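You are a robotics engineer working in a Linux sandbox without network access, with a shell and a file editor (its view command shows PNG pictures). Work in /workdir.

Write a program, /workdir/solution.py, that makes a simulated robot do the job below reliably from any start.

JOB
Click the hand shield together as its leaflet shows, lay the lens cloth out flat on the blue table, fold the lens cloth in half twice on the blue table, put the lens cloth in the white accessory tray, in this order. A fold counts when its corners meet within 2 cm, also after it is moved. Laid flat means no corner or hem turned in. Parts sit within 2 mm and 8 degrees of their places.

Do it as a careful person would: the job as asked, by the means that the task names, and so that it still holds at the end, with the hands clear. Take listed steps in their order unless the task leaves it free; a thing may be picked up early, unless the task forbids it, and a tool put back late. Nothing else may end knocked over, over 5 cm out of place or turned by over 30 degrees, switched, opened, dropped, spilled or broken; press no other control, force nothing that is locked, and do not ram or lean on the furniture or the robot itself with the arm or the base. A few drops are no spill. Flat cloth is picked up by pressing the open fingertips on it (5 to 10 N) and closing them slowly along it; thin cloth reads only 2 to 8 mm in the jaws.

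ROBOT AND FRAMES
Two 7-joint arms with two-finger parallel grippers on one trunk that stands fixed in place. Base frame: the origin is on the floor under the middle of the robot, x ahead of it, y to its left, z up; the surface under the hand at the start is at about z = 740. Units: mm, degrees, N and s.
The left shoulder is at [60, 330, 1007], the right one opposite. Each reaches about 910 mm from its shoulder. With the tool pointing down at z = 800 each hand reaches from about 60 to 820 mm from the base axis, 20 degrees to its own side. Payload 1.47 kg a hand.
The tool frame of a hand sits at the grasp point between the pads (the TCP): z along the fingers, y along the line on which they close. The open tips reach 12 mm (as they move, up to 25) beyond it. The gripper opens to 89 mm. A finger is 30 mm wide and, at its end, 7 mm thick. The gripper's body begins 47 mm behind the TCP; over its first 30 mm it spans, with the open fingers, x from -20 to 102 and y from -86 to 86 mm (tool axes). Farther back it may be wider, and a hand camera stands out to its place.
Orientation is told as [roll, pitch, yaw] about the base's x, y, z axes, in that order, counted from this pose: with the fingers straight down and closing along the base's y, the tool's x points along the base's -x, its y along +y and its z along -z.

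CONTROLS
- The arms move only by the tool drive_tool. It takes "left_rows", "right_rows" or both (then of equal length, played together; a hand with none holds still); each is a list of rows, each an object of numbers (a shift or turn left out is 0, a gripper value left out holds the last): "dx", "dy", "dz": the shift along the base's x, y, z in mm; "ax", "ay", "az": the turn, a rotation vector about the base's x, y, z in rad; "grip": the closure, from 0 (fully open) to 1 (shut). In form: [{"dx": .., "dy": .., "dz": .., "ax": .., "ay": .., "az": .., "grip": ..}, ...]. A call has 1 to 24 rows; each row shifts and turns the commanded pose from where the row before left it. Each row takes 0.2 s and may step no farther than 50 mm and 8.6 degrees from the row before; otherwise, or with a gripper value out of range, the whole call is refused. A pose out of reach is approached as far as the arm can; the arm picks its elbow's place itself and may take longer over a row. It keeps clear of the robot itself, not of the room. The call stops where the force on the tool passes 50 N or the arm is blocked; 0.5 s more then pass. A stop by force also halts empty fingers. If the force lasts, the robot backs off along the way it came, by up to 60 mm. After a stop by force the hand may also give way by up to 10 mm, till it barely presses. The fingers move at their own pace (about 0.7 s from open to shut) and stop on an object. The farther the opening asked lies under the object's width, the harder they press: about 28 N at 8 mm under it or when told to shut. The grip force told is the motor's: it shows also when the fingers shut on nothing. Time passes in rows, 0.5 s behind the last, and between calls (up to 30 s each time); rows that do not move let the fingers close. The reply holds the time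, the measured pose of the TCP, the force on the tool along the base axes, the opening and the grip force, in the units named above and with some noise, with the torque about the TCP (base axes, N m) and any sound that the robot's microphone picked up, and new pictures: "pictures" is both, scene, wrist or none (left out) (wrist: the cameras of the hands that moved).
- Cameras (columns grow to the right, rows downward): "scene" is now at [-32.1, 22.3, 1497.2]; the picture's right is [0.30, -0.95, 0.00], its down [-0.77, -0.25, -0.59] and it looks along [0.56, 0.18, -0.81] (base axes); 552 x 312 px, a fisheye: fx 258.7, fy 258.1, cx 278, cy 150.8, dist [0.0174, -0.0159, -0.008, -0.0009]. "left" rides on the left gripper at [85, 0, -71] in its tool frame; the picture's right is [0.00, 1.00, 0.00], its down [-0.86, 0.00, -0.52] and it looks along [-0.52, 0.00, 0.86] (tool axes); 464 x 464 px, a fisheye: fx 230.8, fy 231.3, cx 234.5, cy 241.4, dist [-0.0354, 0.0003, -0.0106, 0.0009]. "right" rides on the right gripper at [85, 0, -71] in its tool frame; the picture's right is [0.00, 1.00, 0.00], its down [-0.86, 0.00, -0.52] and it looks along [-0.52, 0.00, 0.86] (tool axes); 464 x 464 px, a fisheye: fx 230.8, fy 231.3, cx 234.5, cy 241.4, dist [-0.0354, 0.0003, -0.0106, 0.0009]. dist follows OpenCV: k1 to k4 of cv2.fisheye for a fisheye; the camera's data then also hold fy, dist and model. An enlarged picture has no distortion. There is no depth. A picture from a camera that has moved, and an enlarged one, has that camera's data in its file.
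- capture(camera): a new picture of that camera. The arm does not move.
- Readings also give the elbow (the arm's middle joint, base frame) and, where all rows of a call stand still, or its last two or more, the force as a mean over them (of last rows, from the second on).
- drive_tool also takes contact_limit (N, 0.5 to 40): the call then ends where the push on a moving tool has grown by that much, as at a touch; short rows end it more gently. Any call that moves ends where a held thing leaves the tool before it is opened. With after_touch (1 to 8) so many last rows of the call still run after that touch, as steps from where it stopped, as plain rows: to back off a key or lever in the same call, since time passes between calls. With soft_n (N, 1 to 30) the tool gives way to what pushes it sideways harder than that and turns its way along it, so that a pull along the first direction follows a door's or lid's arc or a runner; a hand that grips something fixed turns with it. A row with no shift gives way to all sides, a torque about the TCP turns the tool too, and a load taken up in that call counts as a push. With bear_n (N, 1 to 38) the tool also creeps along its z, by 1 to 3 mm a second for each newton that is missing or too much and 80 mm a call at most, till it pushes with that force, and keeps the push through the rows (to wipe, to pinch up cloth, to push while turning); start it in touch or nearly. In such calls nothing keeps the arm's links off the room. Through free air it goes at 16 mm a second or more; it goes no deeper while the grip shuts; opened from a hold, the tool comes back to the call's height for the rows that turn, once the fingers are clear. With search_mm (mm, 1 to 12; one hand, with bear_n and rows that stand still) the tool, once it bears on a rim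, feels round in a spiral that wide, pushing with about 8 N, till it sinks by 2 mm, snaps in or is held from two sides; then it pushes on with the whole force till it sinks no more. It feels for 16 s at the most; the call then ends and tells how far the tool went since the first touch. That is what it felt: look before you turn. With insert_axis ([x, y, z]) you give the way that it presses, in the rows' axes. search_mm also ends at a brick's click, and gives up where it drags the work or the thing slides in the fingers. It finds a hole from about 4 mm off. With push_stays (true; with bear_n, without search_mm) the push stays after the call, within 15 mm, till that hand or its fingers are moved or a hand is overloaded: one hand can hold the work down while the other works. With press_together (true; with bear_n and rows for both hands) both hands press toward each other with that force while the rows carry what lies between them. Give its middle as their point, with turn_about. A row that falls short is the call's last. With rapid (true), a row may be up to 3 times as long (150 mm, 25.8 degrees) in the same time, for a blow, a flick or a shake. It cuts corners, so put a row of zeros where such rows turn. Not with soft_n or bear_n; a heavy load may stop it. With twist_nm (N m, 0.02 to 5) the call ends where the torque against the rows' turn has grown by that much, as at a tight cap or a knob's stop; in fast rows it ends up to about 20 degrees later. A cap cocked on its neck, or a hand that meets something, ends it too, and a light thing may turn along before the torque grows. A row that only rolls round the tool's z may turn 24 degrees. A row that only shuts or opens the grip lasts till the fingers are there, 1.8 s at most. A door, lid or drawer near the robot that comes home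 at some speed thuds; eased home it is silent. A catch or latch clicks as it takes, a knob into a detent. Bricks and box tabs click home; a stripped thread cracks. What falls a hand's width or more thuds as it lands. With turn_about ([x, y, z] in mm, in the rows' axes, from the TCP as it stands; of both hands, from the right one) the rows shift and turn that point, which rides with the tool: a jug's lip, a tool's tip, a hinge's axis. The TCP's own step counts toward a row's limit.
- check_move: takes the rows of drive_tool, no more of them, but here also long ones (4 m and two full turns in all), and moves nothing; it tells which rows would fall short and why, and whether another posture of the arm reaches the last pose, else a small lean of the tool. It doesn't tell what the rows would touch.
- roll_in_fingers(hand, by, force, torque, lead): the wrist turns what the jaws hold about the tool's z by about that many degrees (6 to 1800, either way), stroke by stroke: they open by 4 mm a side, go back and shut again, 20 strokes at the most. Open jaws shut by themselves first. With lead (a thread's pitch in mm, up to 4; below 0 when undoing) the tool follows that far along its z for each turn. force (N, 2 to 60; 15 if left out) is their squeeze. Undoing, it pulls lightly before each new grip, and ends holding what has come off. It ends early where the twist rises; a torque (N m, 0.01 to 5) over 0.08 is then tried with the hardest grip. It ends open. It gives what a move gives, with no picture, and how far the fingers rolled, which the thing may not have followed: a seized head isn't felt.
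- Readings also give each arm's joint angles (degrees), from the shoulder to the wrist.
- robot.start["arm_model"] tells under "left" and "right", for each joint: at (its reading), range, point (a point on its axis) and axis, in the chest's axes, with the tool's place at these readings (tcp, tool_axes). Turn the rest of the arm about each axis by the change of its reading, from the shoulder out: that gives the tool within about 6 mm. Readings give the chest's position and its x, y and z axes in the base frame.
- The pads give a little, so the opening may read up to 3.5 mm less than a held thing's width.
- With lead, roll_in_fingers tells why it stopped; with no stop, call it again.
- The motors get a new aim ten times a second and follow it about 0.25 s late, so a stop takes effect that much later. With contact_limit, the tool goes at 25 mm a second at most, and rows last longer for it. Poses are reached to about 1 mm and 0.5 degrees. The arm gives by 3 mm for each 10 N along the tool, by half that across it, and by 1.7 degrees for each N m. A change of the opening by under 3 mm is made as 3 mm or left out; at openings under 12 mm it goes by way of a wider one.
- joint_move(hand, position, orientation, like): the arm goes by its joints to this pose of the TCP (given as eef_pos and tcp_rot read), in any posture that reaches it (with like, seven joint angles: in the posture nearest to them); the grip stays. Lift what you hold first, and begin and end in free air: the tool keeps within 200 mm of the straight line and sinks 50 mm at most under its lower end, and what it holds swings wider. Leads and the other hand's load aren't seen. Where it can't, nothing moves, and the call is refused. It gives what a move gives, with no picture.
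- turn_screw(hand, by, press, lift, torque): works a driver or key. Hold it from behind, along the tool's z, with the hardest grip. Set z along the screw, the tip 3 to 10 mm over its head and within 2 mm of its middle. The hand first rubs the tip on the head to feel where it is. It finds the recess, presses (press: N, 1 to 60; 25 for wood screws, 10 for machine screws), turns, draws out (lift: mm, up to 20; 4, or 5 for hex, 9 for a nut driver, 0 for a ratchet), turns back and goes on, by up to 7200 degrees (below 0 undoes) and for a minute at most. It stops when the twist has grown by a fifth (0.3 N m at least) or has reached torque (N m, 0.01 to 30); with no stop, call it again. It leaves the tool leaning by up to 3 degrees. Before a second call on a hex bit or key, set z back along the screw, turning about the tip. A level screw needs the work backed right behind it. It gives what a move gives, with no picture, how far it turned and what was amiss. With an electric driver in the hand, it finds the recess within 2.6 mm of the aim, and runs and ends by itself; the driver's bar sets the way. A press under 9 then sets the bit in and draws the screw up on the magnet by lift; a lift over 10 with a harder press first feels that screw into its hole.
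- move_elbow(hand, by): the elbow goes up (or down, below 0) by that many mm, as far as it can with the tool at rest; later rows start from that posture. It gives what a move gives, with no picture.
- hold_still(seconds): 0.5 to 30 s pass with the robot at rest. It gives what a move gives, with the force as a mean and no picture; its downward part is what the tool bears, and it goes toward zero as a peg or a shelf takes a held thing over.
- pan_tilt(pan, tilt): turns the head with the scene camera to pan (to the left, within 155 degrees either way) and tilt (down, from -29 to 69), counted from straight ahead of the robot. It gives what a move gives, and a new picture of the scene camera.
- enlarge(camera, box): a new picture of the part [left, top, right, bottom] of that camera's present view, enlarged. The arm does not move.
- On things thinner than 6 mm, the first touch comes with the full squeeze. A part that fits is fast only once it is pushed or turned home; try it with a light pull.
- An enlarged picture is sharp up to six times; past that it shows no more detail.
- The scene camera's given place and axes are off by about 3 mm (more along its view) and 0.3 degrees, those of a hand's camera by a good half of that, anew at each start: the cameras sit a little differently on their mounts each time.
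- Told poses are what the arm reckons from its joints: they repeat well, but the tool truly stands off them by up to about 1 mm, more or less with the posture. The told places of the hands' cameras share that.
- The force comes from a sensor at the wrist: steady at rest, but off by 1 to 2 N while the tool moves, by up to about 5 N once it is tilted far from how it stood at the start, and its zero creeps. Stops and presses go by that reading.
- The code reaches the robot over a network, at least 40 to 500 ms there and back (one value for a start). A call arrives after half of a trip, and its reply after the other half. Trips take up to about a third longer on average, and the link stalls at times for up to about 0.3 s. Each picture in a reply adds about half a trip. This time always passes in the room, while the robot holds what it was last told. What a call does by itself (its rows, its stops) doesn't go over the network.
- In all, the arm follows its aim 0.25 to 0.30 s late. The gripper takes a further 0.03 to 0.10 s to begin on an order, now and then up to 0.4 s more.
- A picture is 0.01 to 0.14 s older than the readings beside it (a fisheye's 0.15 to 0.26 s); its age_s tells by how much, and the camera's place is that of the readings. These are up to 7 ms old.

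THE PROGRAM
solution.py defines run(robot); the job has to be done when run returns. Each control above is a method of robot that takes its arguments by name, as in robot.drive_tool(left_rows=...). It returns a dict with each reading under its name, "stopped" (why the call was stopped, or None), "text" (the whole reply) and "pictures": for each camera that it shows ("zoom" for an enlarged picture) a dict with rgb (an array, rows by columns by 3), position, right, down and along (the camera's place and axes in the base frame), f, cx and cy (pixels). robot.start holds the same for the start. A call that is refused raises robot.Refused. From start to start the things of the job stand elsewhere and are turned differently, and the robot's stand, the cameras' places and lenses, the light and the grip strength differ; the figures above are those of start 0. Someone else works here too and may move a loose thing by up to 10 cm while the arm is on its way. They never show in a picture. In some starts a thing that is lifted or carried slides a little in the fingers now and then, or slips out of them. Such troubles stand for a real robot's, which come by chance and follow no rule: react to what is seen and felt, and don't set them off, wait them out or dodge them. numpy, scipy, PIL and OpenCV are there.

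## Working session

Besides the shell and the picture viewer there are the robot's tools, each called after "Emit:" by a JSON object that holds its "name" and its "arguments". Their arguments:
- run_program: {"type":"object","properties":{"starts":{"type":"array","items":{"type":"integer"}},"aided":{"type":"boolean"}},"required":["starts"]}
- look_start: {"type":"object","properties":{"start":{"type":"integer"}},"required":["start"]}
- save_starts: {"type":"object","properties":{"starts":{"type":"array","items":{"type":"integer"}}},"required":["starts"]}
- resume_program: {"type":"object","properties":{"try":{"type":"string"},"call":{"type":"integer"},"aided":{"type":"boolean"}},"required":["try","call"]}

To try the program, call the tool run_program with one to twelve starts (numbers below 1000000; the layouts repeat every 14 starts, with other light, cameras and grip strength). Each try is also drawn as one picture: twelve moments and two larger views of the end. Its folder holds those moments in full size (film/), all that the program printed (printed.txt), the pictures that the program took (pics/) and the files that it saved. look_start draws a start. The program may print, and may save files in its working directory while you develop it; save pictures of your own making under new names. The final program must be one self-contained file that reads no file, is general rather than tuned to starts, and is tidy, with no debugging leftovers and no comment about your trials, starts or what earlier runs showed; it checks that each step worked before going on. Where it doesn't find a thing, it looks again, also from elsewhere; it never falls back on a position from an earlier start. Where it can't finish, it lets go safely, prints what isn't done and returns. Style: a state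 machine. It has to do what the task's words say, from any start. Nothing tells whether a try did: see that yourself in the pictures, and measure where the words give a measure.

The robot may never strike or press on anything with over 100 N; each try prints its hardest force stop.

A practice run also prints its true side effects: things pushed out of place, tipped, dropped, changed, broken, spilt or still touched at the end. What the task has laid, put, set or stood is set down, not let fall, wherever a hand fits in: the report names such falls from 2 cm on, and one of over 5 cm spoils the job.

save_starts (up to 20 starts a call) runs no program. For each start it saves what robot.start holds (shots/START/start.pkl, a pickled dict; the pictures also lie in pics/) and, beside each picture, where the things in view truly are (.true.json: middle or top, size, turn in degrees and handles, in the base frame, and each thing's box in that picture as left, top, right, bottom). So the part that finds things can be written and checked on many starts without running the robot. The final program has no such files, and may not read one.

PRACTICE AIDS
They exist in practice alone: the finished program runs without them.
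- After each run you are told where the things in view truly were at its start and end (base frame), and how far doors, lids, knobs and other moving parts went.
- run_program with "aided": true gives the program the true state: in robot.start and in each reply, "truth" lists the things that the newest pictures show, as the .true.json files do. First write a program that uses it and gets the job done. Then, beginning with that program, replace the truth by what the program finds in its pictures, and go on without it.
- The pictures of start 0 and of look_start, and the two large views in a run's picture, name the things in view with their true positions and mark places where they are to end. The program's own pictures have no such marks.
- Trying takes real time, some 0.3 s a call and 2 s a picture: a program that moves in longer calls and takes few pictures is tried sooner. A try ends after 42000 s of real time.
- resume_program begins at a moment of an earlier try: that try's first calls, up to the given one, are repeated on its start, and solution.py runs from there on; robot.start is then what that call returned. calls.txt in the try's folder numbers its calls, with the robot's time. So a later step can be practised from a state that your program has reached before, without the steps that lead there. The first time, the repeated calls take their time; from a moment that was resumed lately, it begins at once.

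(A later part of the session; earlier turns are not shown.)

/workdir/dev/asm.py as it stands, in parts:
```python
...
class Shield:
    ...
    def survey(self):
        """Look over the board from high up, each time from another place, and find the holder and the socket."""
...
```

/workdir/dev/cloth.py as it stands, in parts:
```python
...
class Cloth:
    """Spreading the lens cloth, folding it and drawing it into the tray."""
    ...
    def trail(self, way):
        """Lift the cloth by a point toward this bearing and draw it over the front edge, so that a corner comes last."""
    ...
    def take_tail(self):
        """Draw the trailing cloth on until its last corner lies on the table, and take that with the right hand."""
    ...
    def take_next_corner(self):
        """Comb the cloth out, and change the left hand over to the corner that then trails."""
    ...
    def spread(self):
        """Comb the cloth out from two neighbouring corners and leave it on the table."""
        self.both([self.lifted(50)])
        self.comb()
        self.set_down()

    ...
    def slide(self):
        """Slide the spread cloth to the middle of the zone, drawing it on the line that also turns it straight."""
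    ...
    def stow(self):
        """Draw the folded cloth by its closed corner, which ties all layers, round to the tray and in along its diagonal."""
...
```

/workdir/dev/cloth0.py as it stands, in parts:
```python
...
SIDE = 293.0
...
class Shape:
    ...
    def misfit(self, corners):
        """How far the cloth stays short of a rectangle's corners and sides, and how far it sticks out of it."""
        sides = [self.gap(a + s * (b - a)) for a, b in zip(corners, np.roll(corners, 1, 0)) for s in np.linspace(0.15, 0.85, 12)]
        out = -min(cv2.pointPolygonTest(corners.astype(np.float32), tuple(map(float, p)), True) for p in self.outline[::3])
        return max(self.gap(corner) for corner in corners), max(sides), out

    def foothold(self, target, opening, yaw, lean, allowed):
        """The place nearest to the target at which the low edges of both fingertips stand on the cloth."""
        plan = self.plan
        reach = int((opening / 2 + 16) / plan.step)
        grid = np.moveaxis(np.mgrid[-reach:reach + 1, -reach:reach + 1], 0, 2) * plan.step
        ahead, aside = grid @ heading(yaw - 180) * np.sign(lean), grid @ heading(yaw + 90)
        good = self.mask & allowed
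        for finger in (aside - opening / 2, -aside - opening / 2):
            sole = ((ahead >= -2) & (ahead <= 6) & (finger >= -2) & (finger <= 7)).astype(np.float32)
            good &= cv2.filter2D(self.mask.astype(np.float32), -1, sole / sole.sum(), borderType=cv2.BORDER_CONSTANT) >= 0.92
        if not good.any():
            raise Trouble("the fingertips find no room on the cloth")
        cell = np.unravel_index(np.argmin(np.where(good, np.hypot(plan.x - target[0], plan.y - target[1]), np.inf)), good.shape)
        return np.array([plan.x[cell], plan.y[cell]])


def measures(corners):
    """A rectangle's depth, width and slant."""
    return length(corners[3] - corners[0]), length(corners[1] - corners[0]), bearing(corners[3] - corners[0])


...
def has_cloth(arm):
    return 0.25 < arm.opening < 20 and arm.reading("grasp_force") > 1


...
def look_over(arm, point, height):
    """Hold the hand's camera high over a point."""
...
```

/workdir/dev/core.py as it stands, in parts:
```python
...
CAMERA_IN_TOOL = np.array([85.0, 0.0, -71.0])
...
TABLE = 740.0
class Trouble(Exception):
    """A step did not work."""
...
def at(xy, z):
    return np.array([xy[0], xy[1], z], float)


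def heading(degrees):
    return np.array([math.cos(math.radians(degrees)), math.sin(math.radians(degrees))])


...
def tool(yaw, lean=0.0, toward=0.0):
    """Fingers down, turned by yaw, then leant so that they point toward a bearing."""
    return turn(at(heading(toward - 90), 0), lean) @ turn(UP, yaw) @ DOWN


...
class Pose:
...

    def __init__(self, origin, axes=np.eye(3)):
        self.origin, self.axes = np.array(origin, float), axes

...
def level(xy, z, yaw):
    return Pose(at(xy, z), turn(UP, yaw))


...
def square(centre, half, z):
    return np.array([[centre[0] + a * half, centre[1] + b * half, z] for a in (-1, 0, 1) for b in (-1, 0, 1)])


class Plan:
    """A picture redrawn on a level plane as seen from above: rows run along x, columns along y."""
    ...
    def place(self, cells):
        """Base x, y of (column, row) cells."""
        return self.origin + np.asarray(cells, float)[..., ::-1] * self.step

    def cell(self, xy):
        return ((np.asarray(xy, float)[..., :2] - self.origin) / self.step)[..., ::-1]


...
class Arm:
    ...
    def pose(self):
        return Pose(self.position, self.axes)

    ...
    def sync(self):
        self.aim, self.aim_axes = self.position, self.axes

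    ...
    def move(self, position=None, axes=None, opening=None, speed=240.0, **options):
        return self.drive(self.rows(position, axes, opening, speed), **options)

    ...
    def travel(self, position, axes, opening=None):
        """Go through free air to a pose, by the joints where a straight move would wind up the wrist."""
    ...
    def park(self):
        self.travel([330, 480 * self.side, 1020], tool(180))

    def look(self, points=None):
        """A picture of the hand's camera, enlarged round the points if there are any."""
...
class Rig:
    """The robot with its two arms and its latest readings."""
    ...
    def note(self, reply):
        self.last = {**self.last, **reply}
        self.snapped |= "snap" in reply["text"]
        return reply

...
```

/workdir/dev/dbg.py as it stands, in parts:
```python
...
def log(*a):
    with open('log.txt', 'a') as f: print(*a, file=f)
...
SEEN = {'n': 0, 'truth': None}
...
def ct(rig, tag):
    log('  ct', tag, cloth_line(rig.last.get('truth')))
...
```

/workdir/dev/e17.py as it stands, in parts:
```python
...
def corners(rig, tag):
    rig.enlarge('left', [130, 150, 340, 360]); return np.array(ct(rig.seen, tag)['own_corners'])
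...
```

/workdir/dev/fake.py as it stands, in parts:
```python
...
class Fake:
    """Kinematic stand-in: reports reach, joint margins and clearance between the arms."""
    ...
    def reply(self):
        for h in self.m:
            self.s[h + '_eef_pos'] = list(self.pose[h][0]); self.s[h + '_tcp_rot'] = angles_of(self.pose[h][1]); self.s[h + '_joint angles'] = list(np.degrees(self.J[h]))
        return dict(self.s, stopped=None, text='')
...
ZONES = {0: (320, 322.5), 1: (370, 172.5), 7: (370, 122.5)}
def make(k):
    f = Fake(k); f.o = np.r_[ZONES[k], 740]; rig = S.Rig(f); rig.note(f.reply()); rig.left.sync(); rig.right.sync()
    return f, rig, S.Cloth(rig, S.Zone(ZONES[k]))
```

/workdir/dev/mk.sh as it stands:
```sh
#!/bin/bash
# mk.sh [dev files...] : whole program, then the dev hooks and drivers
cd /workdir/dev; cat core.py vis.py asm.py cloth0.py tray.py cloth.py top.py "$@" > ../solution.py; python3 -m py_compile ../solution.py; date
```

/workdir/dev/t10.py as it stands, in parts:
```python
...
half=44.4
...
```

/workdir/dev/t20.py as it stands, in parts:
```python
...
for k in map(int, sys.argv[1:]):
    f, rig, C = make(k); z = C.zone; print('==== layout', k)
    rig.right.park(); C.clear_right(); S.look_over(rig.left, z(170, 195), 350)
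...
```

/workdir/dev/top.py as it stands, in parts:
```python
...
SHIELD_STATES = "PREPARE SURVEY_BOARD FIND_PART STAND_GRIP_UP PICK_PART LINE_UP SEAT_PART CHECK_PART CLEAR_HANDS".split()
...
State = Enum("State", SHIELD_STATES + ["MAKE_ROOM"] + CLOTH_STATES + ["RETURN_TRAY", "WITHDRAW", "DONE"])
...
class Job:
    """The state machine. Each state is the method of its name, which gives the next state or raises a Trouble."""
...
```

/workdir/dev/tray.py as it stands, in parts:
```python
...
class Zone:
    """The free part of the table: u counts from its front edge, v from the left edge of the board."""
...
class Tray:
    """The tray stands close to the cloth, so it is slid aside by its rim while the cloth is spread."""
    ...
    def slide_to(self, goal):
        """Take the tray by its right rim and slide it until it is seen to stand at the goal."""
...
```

```bash
cd /workdir/dev; printf '\n\n' >> core.py
cat >> dbg.py <<'EOF'
import traceback
def _wrap_method(cls, name, after=None):
    f = getattr(cls, name)
    def g(self, *a, **k):
        r = f(self, *a, **k); after(self, r, *a, **k); return r
    setattr(cls, name, g)
def _shape_line(self, r):
    s = '  shape t%.0f area %.2f' % (self.rig.last['t'], self.shape.area / SIDE ** 2)
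    if self.corners is not None:
        s += ' rect %s size %s misfit %s' % (str(np.round(self.corners - self.zone.origin).astype(int).tolist()).replace(', ', ','), np.round(measures(self.corners)), np.round(self.shape.misfit(self.corners)))
    log(s)
_wrap_method(Cloth, 'survey', _shape_line)
_wrap_method(Cloth, 'stretch', lambda s, r: log('  stretch', round(s.span), round(r)))
for _m in ('trail', 'comb', 'hang', 'stow'):
    _wrap_method(Cloth, _m, (lambda m: lambda s, r, *a, **k: ct(s.rig, m))(_m))
def _zone(self, r, *a):
    SEEN['o'] = self.origin; log('zone', self.origin)
_wrap_method(Zone, '__init__', _zone)
_pinch, _hems, _rub = pinch, hems, rub
def pinch(places, opening):
    r = _pinch(places, opening); log('  pinch', opening, *['%s%s=%.1f' % (a.name[0], np.round(p[:2] - SEEN.get('o', 0)).astype(int), a.opening) for a, p in places.items()]); return r
def hems(*a):
    r = _hems(*a); log('  hems', np.round(r[0] - SEEN['o'], 1), round(r[1], 1)); return r
def rub(arm, place, opening, shift, spin=0.0):
    log('  rub', np.round(place[:2] - SEEN['o']), np.round(shift), round(spin)); return _rub(arm, place, opening, shift, spin)
def _state(name):
    f = getattr(Job, name)
    def g(self):
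        global LOG_PARTS
        LOG_PARTS = name.upper() in SHIELD_STATES
        log('==', name.upper(), 't%.0f' % self.rig.last['t'])
        try: return f(self)
        except (Trouble, self.rig.robot.Refused) as e:
            log('!!', str(e)[:150]); raise
        except Exception as e:
            log('!! CRASH', traceback.format_exc()); raise Trouble('crash')
    setattr(Job, name, g)
for _s in State:
    if _s is not State.DONE: _state(_s.name.lower())
def corner_shot(cloth, k, off):
    L, c = cloth.left, cloth.corners[k]; axes = tool(270)
    L.travel(at(c + off, TABLE + 150) - axes @ CAMERA_IN_TOOL, axes); L.look(square(c - 0.25 * np.array(off), 38, TABLE))
EOF
cat > e22.py <<'EOF'
CAP = 480
class ClothOnly(Job):
    def next_part(self): return State.MAKE_ROOM
    def survey_board(self):
        self.shield.survey(); return State.MAKE_ROOM
    def make_room(self):
        r = Job.make_room(self); self.cloth.combing = int(os.getcwd().split('start')[-1]) % 2 == 1; log('combing', self.cloth.combing); return r
    def fold_once(self):
        try: return Job.fold_once(self)
        finally:
            if self.cloth.corners is not None and not has_cloth(self.rig.left) and self.cloth.shape.area < 0.6 * SIDE ** 2:
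                corner_shot(self.cloth, 1, (-50, 50)); corner_shot(self.cloth, 2, (50, 50))
    def fold_again(self):
        r = Job.fold_again(self); corner_shot(self.cloth, 1, (-50, 50)); return r
def run(robot):
    global PATIENCE
    PATIENCE = CAP
    ClothOnly(robot).run()
EOF
./mk.sh dbg.py e22.py
cat > t21.py <<'EOF'
import sys, pickle; sys.path.insert(0,'/workdir'); sys.path.insert(0,'/workdir/dev')
import fake; from fake import *
S.corner_shot = S.peek
POLY = {}
def _plan(self, pic, centre, half, z, step=1.0):
    self.pic, self.z, self.step = pic, z, step; half = np.broadcast_to(half, 2); self.origin = np.asarray(centre[:2], float) - half
    i, j = np.mgrid[:int(2 * half[0] / step) + 1, :int(2 * half[1] / step) + 1]
    self.x, self.y = self.origin[0] + i * step, self.origin[1] + j * step; self.seen = np.ones(i.shape, bool)
    self.rgb = np.zeros(i.shape + (3,), np.uint8); self.rgb[:] = (90, 140, 210)
    cv2.fillPoly(self.rgb, [np.round(self.cell(np.array(POLY['p'], float) + POLY['o'])).astype(np.int32)], (230, 200, 60))
S.Plan.__init__ = _plan
S.hems = lambda pic, p, w: (p, POLY['bare'].pop(0))
S.Tray.find = lambda self: S.look_over(self.arm, self.pose.origin[:2] + [0, -40], 330)
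def sq(u, v, d, w, a): return [np.array([u, v]) + i * d / 2 * heading(a) + j * w / 2 * heading(a + 90) for i, j in ((-1, -1), (-1, 1), (1, 1), (1, -1))]
only = sys.argv[2:]
for k in map(int, sys.argv[1].split(',')):
    f = Fake(k); f.o = np.r_[ZONES[k], 740]; rig = S.Rig(f); rig.note(f.reply()); rig.left.sync(); rig.right.sync()
    z = S.Zone.__new__(S.Zone); z.origin = POLY['o'] = S.SEEN['o'] = np.array(ZONES[k], float); T = S.Tray(rig, z); C = S.Cloth(rig, z, T)
    print('==== layout', k); rig.right.park()
    def step(name, poly, fn):
        if only and name not in only: return
        print('--', name)
        if poly is not None: POLY['p'] = poly; f.quiet = True; C.survey(); f.quiet = False
        fn()
    T.pose = level(z(265, 400), 740, -20); f.quiet = bool(only); T.slide_to(T.aside); f.quiet = False
    step('round', sq(140, 130, 90, 180, 10), lambda: (C.trail(185), POLY.update(p=[(25, 45), (150, 40), (260, 100), (130, 120)]), rig.left.move(rig.left.aim + [70, 30, 90]), C.take_tail(),
         POLY.update(p=[(300, 25), (300, 280), (60, 160)]), C.take_next_corner(), C.spread()))
    for comb in (False, True):
        C.combing = comb; step('lay%d' % comb, sq(170, 160, 250, 280, -8), C.lay_back)
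    step('slide', sq(115, 180, 226, 290, 5), lambda: (print(C.spread_out, C.overhangs, C.placed), C.slide()))
    step('turn', sq(165, 175, 290, 265, 0), C.turn_round)
    step('fold1', sq(168, 182, 293, 293, 3), lambda: (print(C.flat, C.placed), C.fold_once()))
    POLY['bare'] = [0, 6]; step('fold2', sq(160, 100, 300, 148, 7), lambda: (print(C.halved), C.fold_again()))
    step('stow', sq(123, 95, 150, 152, 0), lambda: (print(C.quartered), C.stow(), T.slide_to(level(z(265, 460), 740, 20))))
EOF
sed -i 's/^def make(k):/def make_old(k):/' fake.py; python3 t21.py 0 2>&1 | cut -c1-200
```

```text
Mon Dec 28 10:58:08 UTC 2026
==== layout 0
  t1 r [ 141 -367  240] lean 0 margin 30 J[   7    0   69 -144] gap (305, 5, 5, '[ 141 -367  265]')
  joint_move right [ 330. -480. 1020.]
  t5 r [  10 -802  255] lean 0 margin 42 J[  0   0  75 -29] gap (377, 1, 1, '[  10 -802  280]')
  t11 l [199 360 226] lean 5 margin 24 J[  0   4  65 -40] gap (387, 1, 1, '[  10 -802  280]')
  t12 l [228 299 103] lean 0 margin 75 J[  2  -1  54 -50] gap (509, 0, 1, '[  10 -802  280]')
  t13 l [228 299  45] lean 0 margin 77 J[  1  -1  46 -50] gap (519, 0, 1, '[  10 -802  280]')
  t16 l [228 299  13] lean 0 margin 76 J[  0   0  42 -50] gap (520, 0, 0, '[  10 -802  280]')
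  t16 l [228 299  13] lean 0 margin 76 J[  0   0  42 -50] gap (520, 0, 0, '[  10 -802  280]')
  t19 l [130 405  13] lean 0 margin 73 J[ -4   3  41 -47] gap (520, 0, 0, '[  10 -802  280]')
  t20 l [130 405  98] lean 0 margin 73 J[ -3   1  52 -46] gap (518, 0, 1, '[  10 -802  280]')
  t22 l [ 64 472 226] lean 5 margin 73 J[ -2   6  66 -59] gap (509, 0, 1, '[  10 -802  280]')
-- round
  t26 l [105 185 112] lean 7 margin 35 J[  4   7  37 -33] gap (403, 1, 1, '[  10 -802  280]')
  t27 l [105 185   5] lean 7 margin 31 J[  3  10  16 -36] gap (448, 1, 1, '[  10 -802  280]')
  t29 l [105 185   2] lean 7 margin 32 J[  1  11  15 -37] gap (484, 0, 1, '[  10 -802  280]')
  t30 l [105 185  14] lean 7 margin 31 J[  1  11  17 -36] gap (477, 0, 1, '[  10 -802  280]')
  t36 l [78 51 60] lean 0 margin 10 J[ 7  2 35 -8] gap (353, 1, 1, '[  10 -802  280]')
  t37 l [195  90  60] lean 0 margin 34 J[ 3 -1 39 -9] gap (439, 1, 1, '[  10 -802  280]')
  t39 l [265 120 150] lean 0 margin 58 J[  1   0  58 -11] gap (477, 1, 1, '[  10 -802  280]')
  t43 r [  0  15 115] lean 34 margin 25 J[  5 -19  10  18] gap (106, 0, 5, '[ -6   2 135]')
  t44 r [  0  15 115] lean 34 margin 78 J[  5 -19  10  18] gap (106, 0, 5, '[ -6   2 135]')
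  t45 r [ 54  64 101] lean 24 margin 45 J[ 10 -13  37   7] gap (105, 2, 4, '[ 50  54 124]')
  t46 r [ 54  64 101] lean 24 margin 45 J[  9 -11  36   6] gap (105, 2, 4, '[ 50  54 124]')
Traceback (most recent call last):
  File "/workdir/dev/t21.py", line 26, in <module>
    step('round', sq(140, 130, 90, 180, 10), lambda: (C.trail(185), POLY.update(p=[(25, 45), (150, 40), (260, 100), (130, 120)]), rig.left.move(rig.left.aim + [70, 30, 90]), C.take_tail(),
    ~~~~^^^^^^^^^^^^^^^^^^^^^^^^^^^^^^^^^^^^^^^^^^^^^^^^^^^^^^^^^^^^^^^^^^^^^^^^^^^^^^^^^^^^^^^^^^^^^^^^^^^^^^^^^^^^^^^^^^^^^^^^^^^^^^^^^^^^^^^^^^^^^^^^^^^^^^^^^^^^^^^^^^^^^^^^^^^^^^^^^^^^
  File "/workdir/dev/t21.py", line 24, in step
    fn()
    ~~^^
  File "/workdir/dev/t21.py", line 26, in <lambda>
    step('round', sq(140, 130, 90, 180, 10), lambda: (C.trail(185), POLY.update(p=[(25, 45), (150, 40), (260, 100), (130, 120)]), rig.left.move(rig.left.aim + [70, 30, 90]), C.take_tail(),
                                                                                                                                                                              ~~~~~~~~~~~^^
  File "/workdir/solution.py", line 1592, in take_tail
    self.take_corners({right: (tip, shape.inward(tip), 180 + self.outward, 25)})
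    ~~~~~~~~~~~~~~~~~^^^^^^^^^^^^^^^^^^^^^^^^^^^^^^^^^^^^^^^^^^^^^^^^^^^^^^^^^^^
  File "/workdir/solution.py", line 1517, in take_corners
    places[arm], goals[arm] = self.foothold(arm, shape, tip, opening, yaw, lean), (tip, shape.inward(tip), yaw, lean)
                              ~~~~~~~~~~~~~^^^^^^^^^^^^^^^^^^^^^^^^^^^^^^^^^^^^^
  File "/workdir/solution.py", line 1506, in foothold
    return footing(arm, shape.foothold(target, opening, yaw, lean, room), yaw, lean)
                        ~~~~~~~~~~~~~~^^^^^^^^^^^^^^^^^^^^^^^^^^^^^^^^^^
  File "/workdir/solution.py", line 1127, in foothold
    raise Trouble("the fingertips find no room on the cloth")
solution.Trouble: the fingertips find no room on the cloth
```

```bash
cd /workdir/dev; python3 - <<'EOF'
s = open('cloth0.py').read()
a = s.index('        good = self.mask & allowed'); b = s.index('        return np.array([plan.x[cell], plan.y[cell]])')
s = s[:a] + '''        cost = np.where(self.mask & allowed, np.hypot(plan.x - target[0], plan.y - target[1]), np.inf)
        for finger in (aside - opening / 2, -aside - opening / 2):
            sole = ((ahead >= -2) & (ahead <= 6) & (finger >= -2) & (finger <= 7)).astype(np.float32)
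            cover = cv2.filter2D(self.mask.astype(np.float32), -1, sole / sole.sum(), borderType=cv2.BORDER_CONSTANT)
            cost += 90 * np.maximum(0.92 - cover, 0)
        cell = np.unravel_index(cost.argmin(), cost.shape)
        if np.isinf(cost[cell]):
            raise Trouble("the fingertips find no room on the cloth")
''' + s[b:]
open('cloth0.py', 'w').write(s)
EOF
./mk.sh dbg.py e22.py; python3 t21.py 0 round lay0 lay1 slide turn 2>&1 | cut -c1-170 | tail -n +16
```

```text
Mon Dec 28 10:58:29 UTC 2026
  t46 r [ 54  64 101] lean 24 margin 45 J[  9 -11  36   6] gap (105, 2, 4, '[ 50  54 124]')
  t47 r [87 65  9] lean 24 margin 37 J[ 7 -9 31  2] gap (117, 6, 5, '[83 56 55]')
  t50 r [87 65  5] lean 24 margin 37 J[ 4 -5 31  0] gap (122, 6, 5, '[83 56 28]')
  t51 r [87 65 17] lean 24 margin 38 J[ 4 -4 31  0] gap (120, 6, 5, '[83 56 40]')
  t52 l [265 120 200] lean 0 margin 77 J[  1   0  65 -11] r [87 65 67] lean 24 margin 38 J[ 3 -3 36  0] gap (119, 6, 5, '[83 56 65]')
  t55 l [-48 276 285] lean 0 margin 52 J[-11  -5  78 -46] r [-48  55 285] lean 44 margin 45 J[ -5 -13  17  19] gap (58, 5, 5, '[ 43  46 215]')
  t59 l [290 261  36] lean 0 margin 28 J[  2  -1  49 -23] r [290  40  36] lean 58 margin 26 J[ 16  -7  -6 -20] gap (42, 0, 5, '[-55  37 211]')
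  t61 l [290 261 106] lean 0 margin 68 J[  1   0  58 -24] gap (137, 5, 5, '[279  22  49]')
  t63 l [104 195 246] lean 5 margin 51 J[  0   3  63 -30] gap (136, 5, 5, '[279  22  49]')
  t64 l [ 99 159  98] lean 11 margin 27 J[  0  10  29 -35] gap (118, 5, 5, '[279  22  49]')
  t65 l [ 99 159  98] lean 11 margin 27 J[  0  10  29 -35] gap (118, 5, 5, '[279  22  49]')
  t67 l [127 159   5] lean 11 margin 28 J[  1  21  11 -42] gap (84, 5, 5, '[279  22  49]')
  t69 l [127 159   3] lean 11 margin 31 J[  1  22  10 -43] gap (83, 5, 5, '[279  22  49]')
  t70 l [127 159  15] lean 11 margin 30 J[  0  20  13 -41] gap (84, 5, 5, '[279  22  49]')
  t71 l [127 159  65] lean 11 margin 30 J[ -2  12  22 -35] r [290  40  86] lean 58 margin 31 J[ 15  -7  -4 -18] gap (86, 5, 5, '[279  22  99]')
  t74 l [-48 250 285] lean 0 margin 32 J[ -8  -4  79 -44] r [-48  55 285] lean 45 margin 45 J[ -7 -11  17  17] gap (73, 0, 5, '[-55  39 303]')
  t76 l [-48 317 285] lean 0 margin 50 J[ -8  -2  76 -52] gap (63, 0, 5, '[-55  39 303]')
  t80 l [290 302  36] lean 0 margin 35 J[  2  -2  52 -26] r [290  40  36] lean 58 margin 26 J[ 16  -6  -6 -21] gap (42, 0, 5, '[-55  37 211]')
  t81 l [290 302  28] lean 0 margin 64 J[  1  -1  51 -27] r [290  40  28] lean 58 margin 25 J[ 17  -7  -6 -21] gap (178, 5, 5, '[279  22  41]')
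  t83 l [290 302  98] lean 0 margin 62 J[  1   0  59 -27] r [276  18  84] lean 58 margin 25 J[ 14  -7 -11 -17] gap (177, 5, 5, '[279  22  41]')
  t86 r [  10 -230  250] lean 0 margin 56 J[ 5  0 71 12] gap (179, 0, 5, '[  10 -156  174]')
-- lay0
  t91 l [ 91 286  98] lean 11 margin 48 J[  -7   17   45 -101] r [ 52  66 100] lean 20 margin 36 J[ 3 -4 45  2] gap (98, 5, 5, '[ 49  58 123]')
  t92 r [ 52  66 100] lean 20 margin 36 J[ 3 -4 45  2] gap (98, 5, 5, '[ 49  58 123]')
  t93 l [ 91 286  98] lean 11 margin 50 J[  -6   17   45 -101] gap (98, 5, 5, '[ 49  58 123]')
  t94 l [ 89 282   5] lean 11 margin 46 J[  -2   24   31 -108] r [61 56  7] lean 20 margin 38 J[ 2 -3 37  1] gap (97, 5, 5, '[53 53 89]')
  t96 l [ 89 282   3] lean 11 margin 46 J[   0   24   31 -107] r [61 56  4] lean 20 margin 38 J[ 1 -1 36  0] gap (97, 5, 5, '[57 48 28]')
  t97 l [ 89 282  15] lean 11 margin 46 J[  -1   23   32 -106] r [61 56 16] lean 20 margin 39 J[ 1 -1 37  0] gap (97, 5, 5, '[57 48 34]')
  t98 l [ 89 282  55] lean 11 margin 47 J[  -2   19   38 -103] r [61 56 56] lean 20 margin 39 J[ 1 -1 41  0] gap (97, 5, 5, '[57 48 80]')
  t101 l [235 272 315] lean 0 margin 50 J[  2   0  86 -72] r [235  48 315] lean 50 margin 34 J[  4   5  26 -16] gap (95, 5, 5, '[ 75  46 112]')
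  t102 l [235 310 315] lean 0 margin 47 J[  0   0  88 -76] gap (148, 5, 5, '[225  31 331]')
  t104 l [275 310 315] lean 0 margin 34 J[  0   0  91 -74] r [275  48 315] lean 59 margin 34 J[  5   9  14 -22] gap (179, 5, 5, '[235  31 330]')
  t108 l [-48 314  14] lean 0 margin 31 J[  -5    0   27 -100] r [-48  52  14] lean 38 margin 34 J[-10   1  -3  11] gap (81, 0, 4, '[-54  38  34]')
  t110 l [-56 314 104] lean 0 margin 31 J[  -3    0   44 -100] r [-56  52 104] lean 38 margin 69 J[-12   0   5  12] gap (58, 0, 5, '[-62  38 124]')
  t112 r [  10 -230  250] lean 0 margin 66 J[-1  0 71 12] gap (53, 0, 5, '[-62  13 135]')
-- lay1
  t117 l [ 91 286  98] lean 11 margin 48 J[  -3   17   45 -100] r [ 52  66 100] lean 20 margin 36 J[ 2 -2 45  1] gap (98, 5, 5, '[ 49  58 123]')
  t118 r [ 52  66 100] lean 20 margin 36 J[ 1 -2 45  1] gap (98, 5, 5, '[ 49  58 123]')
  t119 l [ 91 286  98] lean 11 margin 50 J[  -3   17   45 -100] gap (98, 5, 5, '[ 49  58 123]')
  t120 l [ 89 282   5] lean 11 margin 46 J[   0   23   31 -107] r [61 56  7] lean 20 margin 38 J[ 1 -1 37  0] gap (97, 5, 5, '[53 53 89]')
  t122 l [ 89 282   3] lean 11 margin 46 J[   0   23   31 -107] r [61 56  4] lean 20 margin 38 J[ 0 -1 36  0] gap (97, 5, 5, '[57 48 28]')
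  t123 l [ 89 282  15] lean 11 margin 46 J[   0   22   32 -106] r [61 56 16] lean 20 margin 39 J[ 0  0 37  0] gap (97, 5, 5, '[57 48 34]')
  t124 l [ 89 282  55] lean 11 margin 47 J[  -1   19   38 -103] r [61 56 56] lean 20 margin 39 J[ 0  0 41  0] gap (97, 5, 5, '[57 48 80]')
  t127 l [-48 275 285] lean 0 margin 46 J[ -4  -1  78 -94] r [-48  55 285] lean 45 margin 46 J[ -6 -12  17  18] gap (68, 0, 5, '[-55  39 303]')
  t128 l [-48 317 285] lean 0 margin 53 J[ -5  -1  76 -98] gap (62, 0, 5, '[-55  39 303]')
  t132 l [240 302  36] lean 0 margin 35 J[  3  -2  46 -73] r [240  40  36] lean 42 margin 34 J[ 11  -5  11 -13] gap (42, 0, 5, '[-55  37 211]')
  t134 l [250 310 315] lean 0 margin 42 J[  1   0  90 -75] r [250  48 315] lean 53 margin 34 J[  7   2  22 -16] gap (155, 5, 5, '[233  27  95]')
  t136 l [275 310 315] lean 0 margin 34 J[  0   0  91 -74] r [275  48 315] lean 59 margin 34 J[  7   6  14 -21] gap (183, 5, 5, '[246  30 329]')
  t140 l [-48 314  14] lean 0 margin 31 J[  -5    0   27 -100] r [-48  52  14] lean 38 margin 34 J[-10   0  -3  12] gap (81, 0, 4, '[-54  38  34]')
  t142 l [-56 314 104] lean 0 margin 31 J[  -3    0   44 -100] r [-56  52 104] lean 38 margin 69 J[-12   0   5  12] gap (58, 0, 5, '[-62  38 124]')
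  t144 r [  10 -230  250] lean 0 margin 66 J[-1  0 71 12] gap (53, 0, 5, '[-62  13 135]')
-- slide
True True False
  t148 l [199 193  60] lean 0 margin 51 J[  8  -3  42 -14] gap (194, 1, 4, '[  10 -230  275]')
  t149 l [199 193  -2] lean 0 margin 58 J[  5  -4  33 -14] gap (193, 1, 4, '[  10 -230  275]')
  t153 l [287 187  35] lean 0 margin 78 J[  2  -2  46 -16] gap (177, 1, 4, '[  10 -230  275]')
-- turn
  t158 l [302  50  98] lean 11 margin 52 J[  6  11  41 -60] r [ 45  70 100] lean 21 margin 34 J[ 0 -6 46 15] gap (53, 2, 4, '[ 40  63 123]')
  t159 r [ 45  70 100] lean 21 margin 34 J[ 0 -6 47 15] gap (53, 2, 4, '[ 40  63 123]')
  t160 l [302  50  98] lean 11 margin 68 J[  5  11  41 -60] gap (53, 2, 4, '[ 40  63 123]')
  t161 l [297  55   5] lean 11 margin 65 J[  4  15  29 -65] r [51 70  8] lean 21 margin 34 J[ 0 -6 38 16] gap (63, 2, 4, '[43 63 89]')
  t164 l [297  55   3] lean 11 margin 65 J[  2  16  29 -66] r [51 70  5] lean 21 margin 34 J[ 0 -6 38 16] gap (77, 2, 4, '[46 62 28]')
  t165 l [297  55  15] lean 11 margin 65 J[  2  16  30 -66] r [51 70 17] lean 21 margin 34 J[ 0 -6 39 16] gap (74, 2, 4, '[46 62 40]')
  t167 l [196 216 250] lean 0 margin 66 J[ -8   0  71 -25] r [ 30  50 250] lean 40 margin 35 J[ 4 -7 22 -2] gap (44, 2, 4, '[ 45  62 160]')
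  t169 l [-48 282 285] lean 0 margin 53 J[-10  -4  77  -2] r [-48  55 285] lean 45 margin 64 J[ -3 -15  17   5] gap (62, 0, 5, '[-55  39 303]')
  t171 l [-48 317 285] lean 0 margin 54 J[-9 -3 76 -7] gap (56, 0, 5, '[-55  39 303]')
  t175 l [285 302  36] lean 0 margin 35 J[ 2 -2 51 17] r [285  40  36] lean 59 margin 29 J[ 16  -8  -8 -34] gap (39, 0, 5, '[-55  37 211]')
  t176 l [285 302  28] lean 0 margin 65 J[ 1 -1 50 17] r [285  40  28] lean 59 margin 27 J[ 16  -9  -8 -33] gap (202, 3, 5, '[273  22  41]')
  t178 l [285 302  98] lean 0 margin 64 J[ 0  0 59 16] r [271  18  83] lean 59 margin 27 J[ 13 -10 -13 -28] gap (202, 3, 5, '[273  22  41]')
  t181 r [  10 -230  250] lean 0 margin 57 J[ 5  0 71 12] gap (187, 0, 5, '[  10 -156  174]')
```

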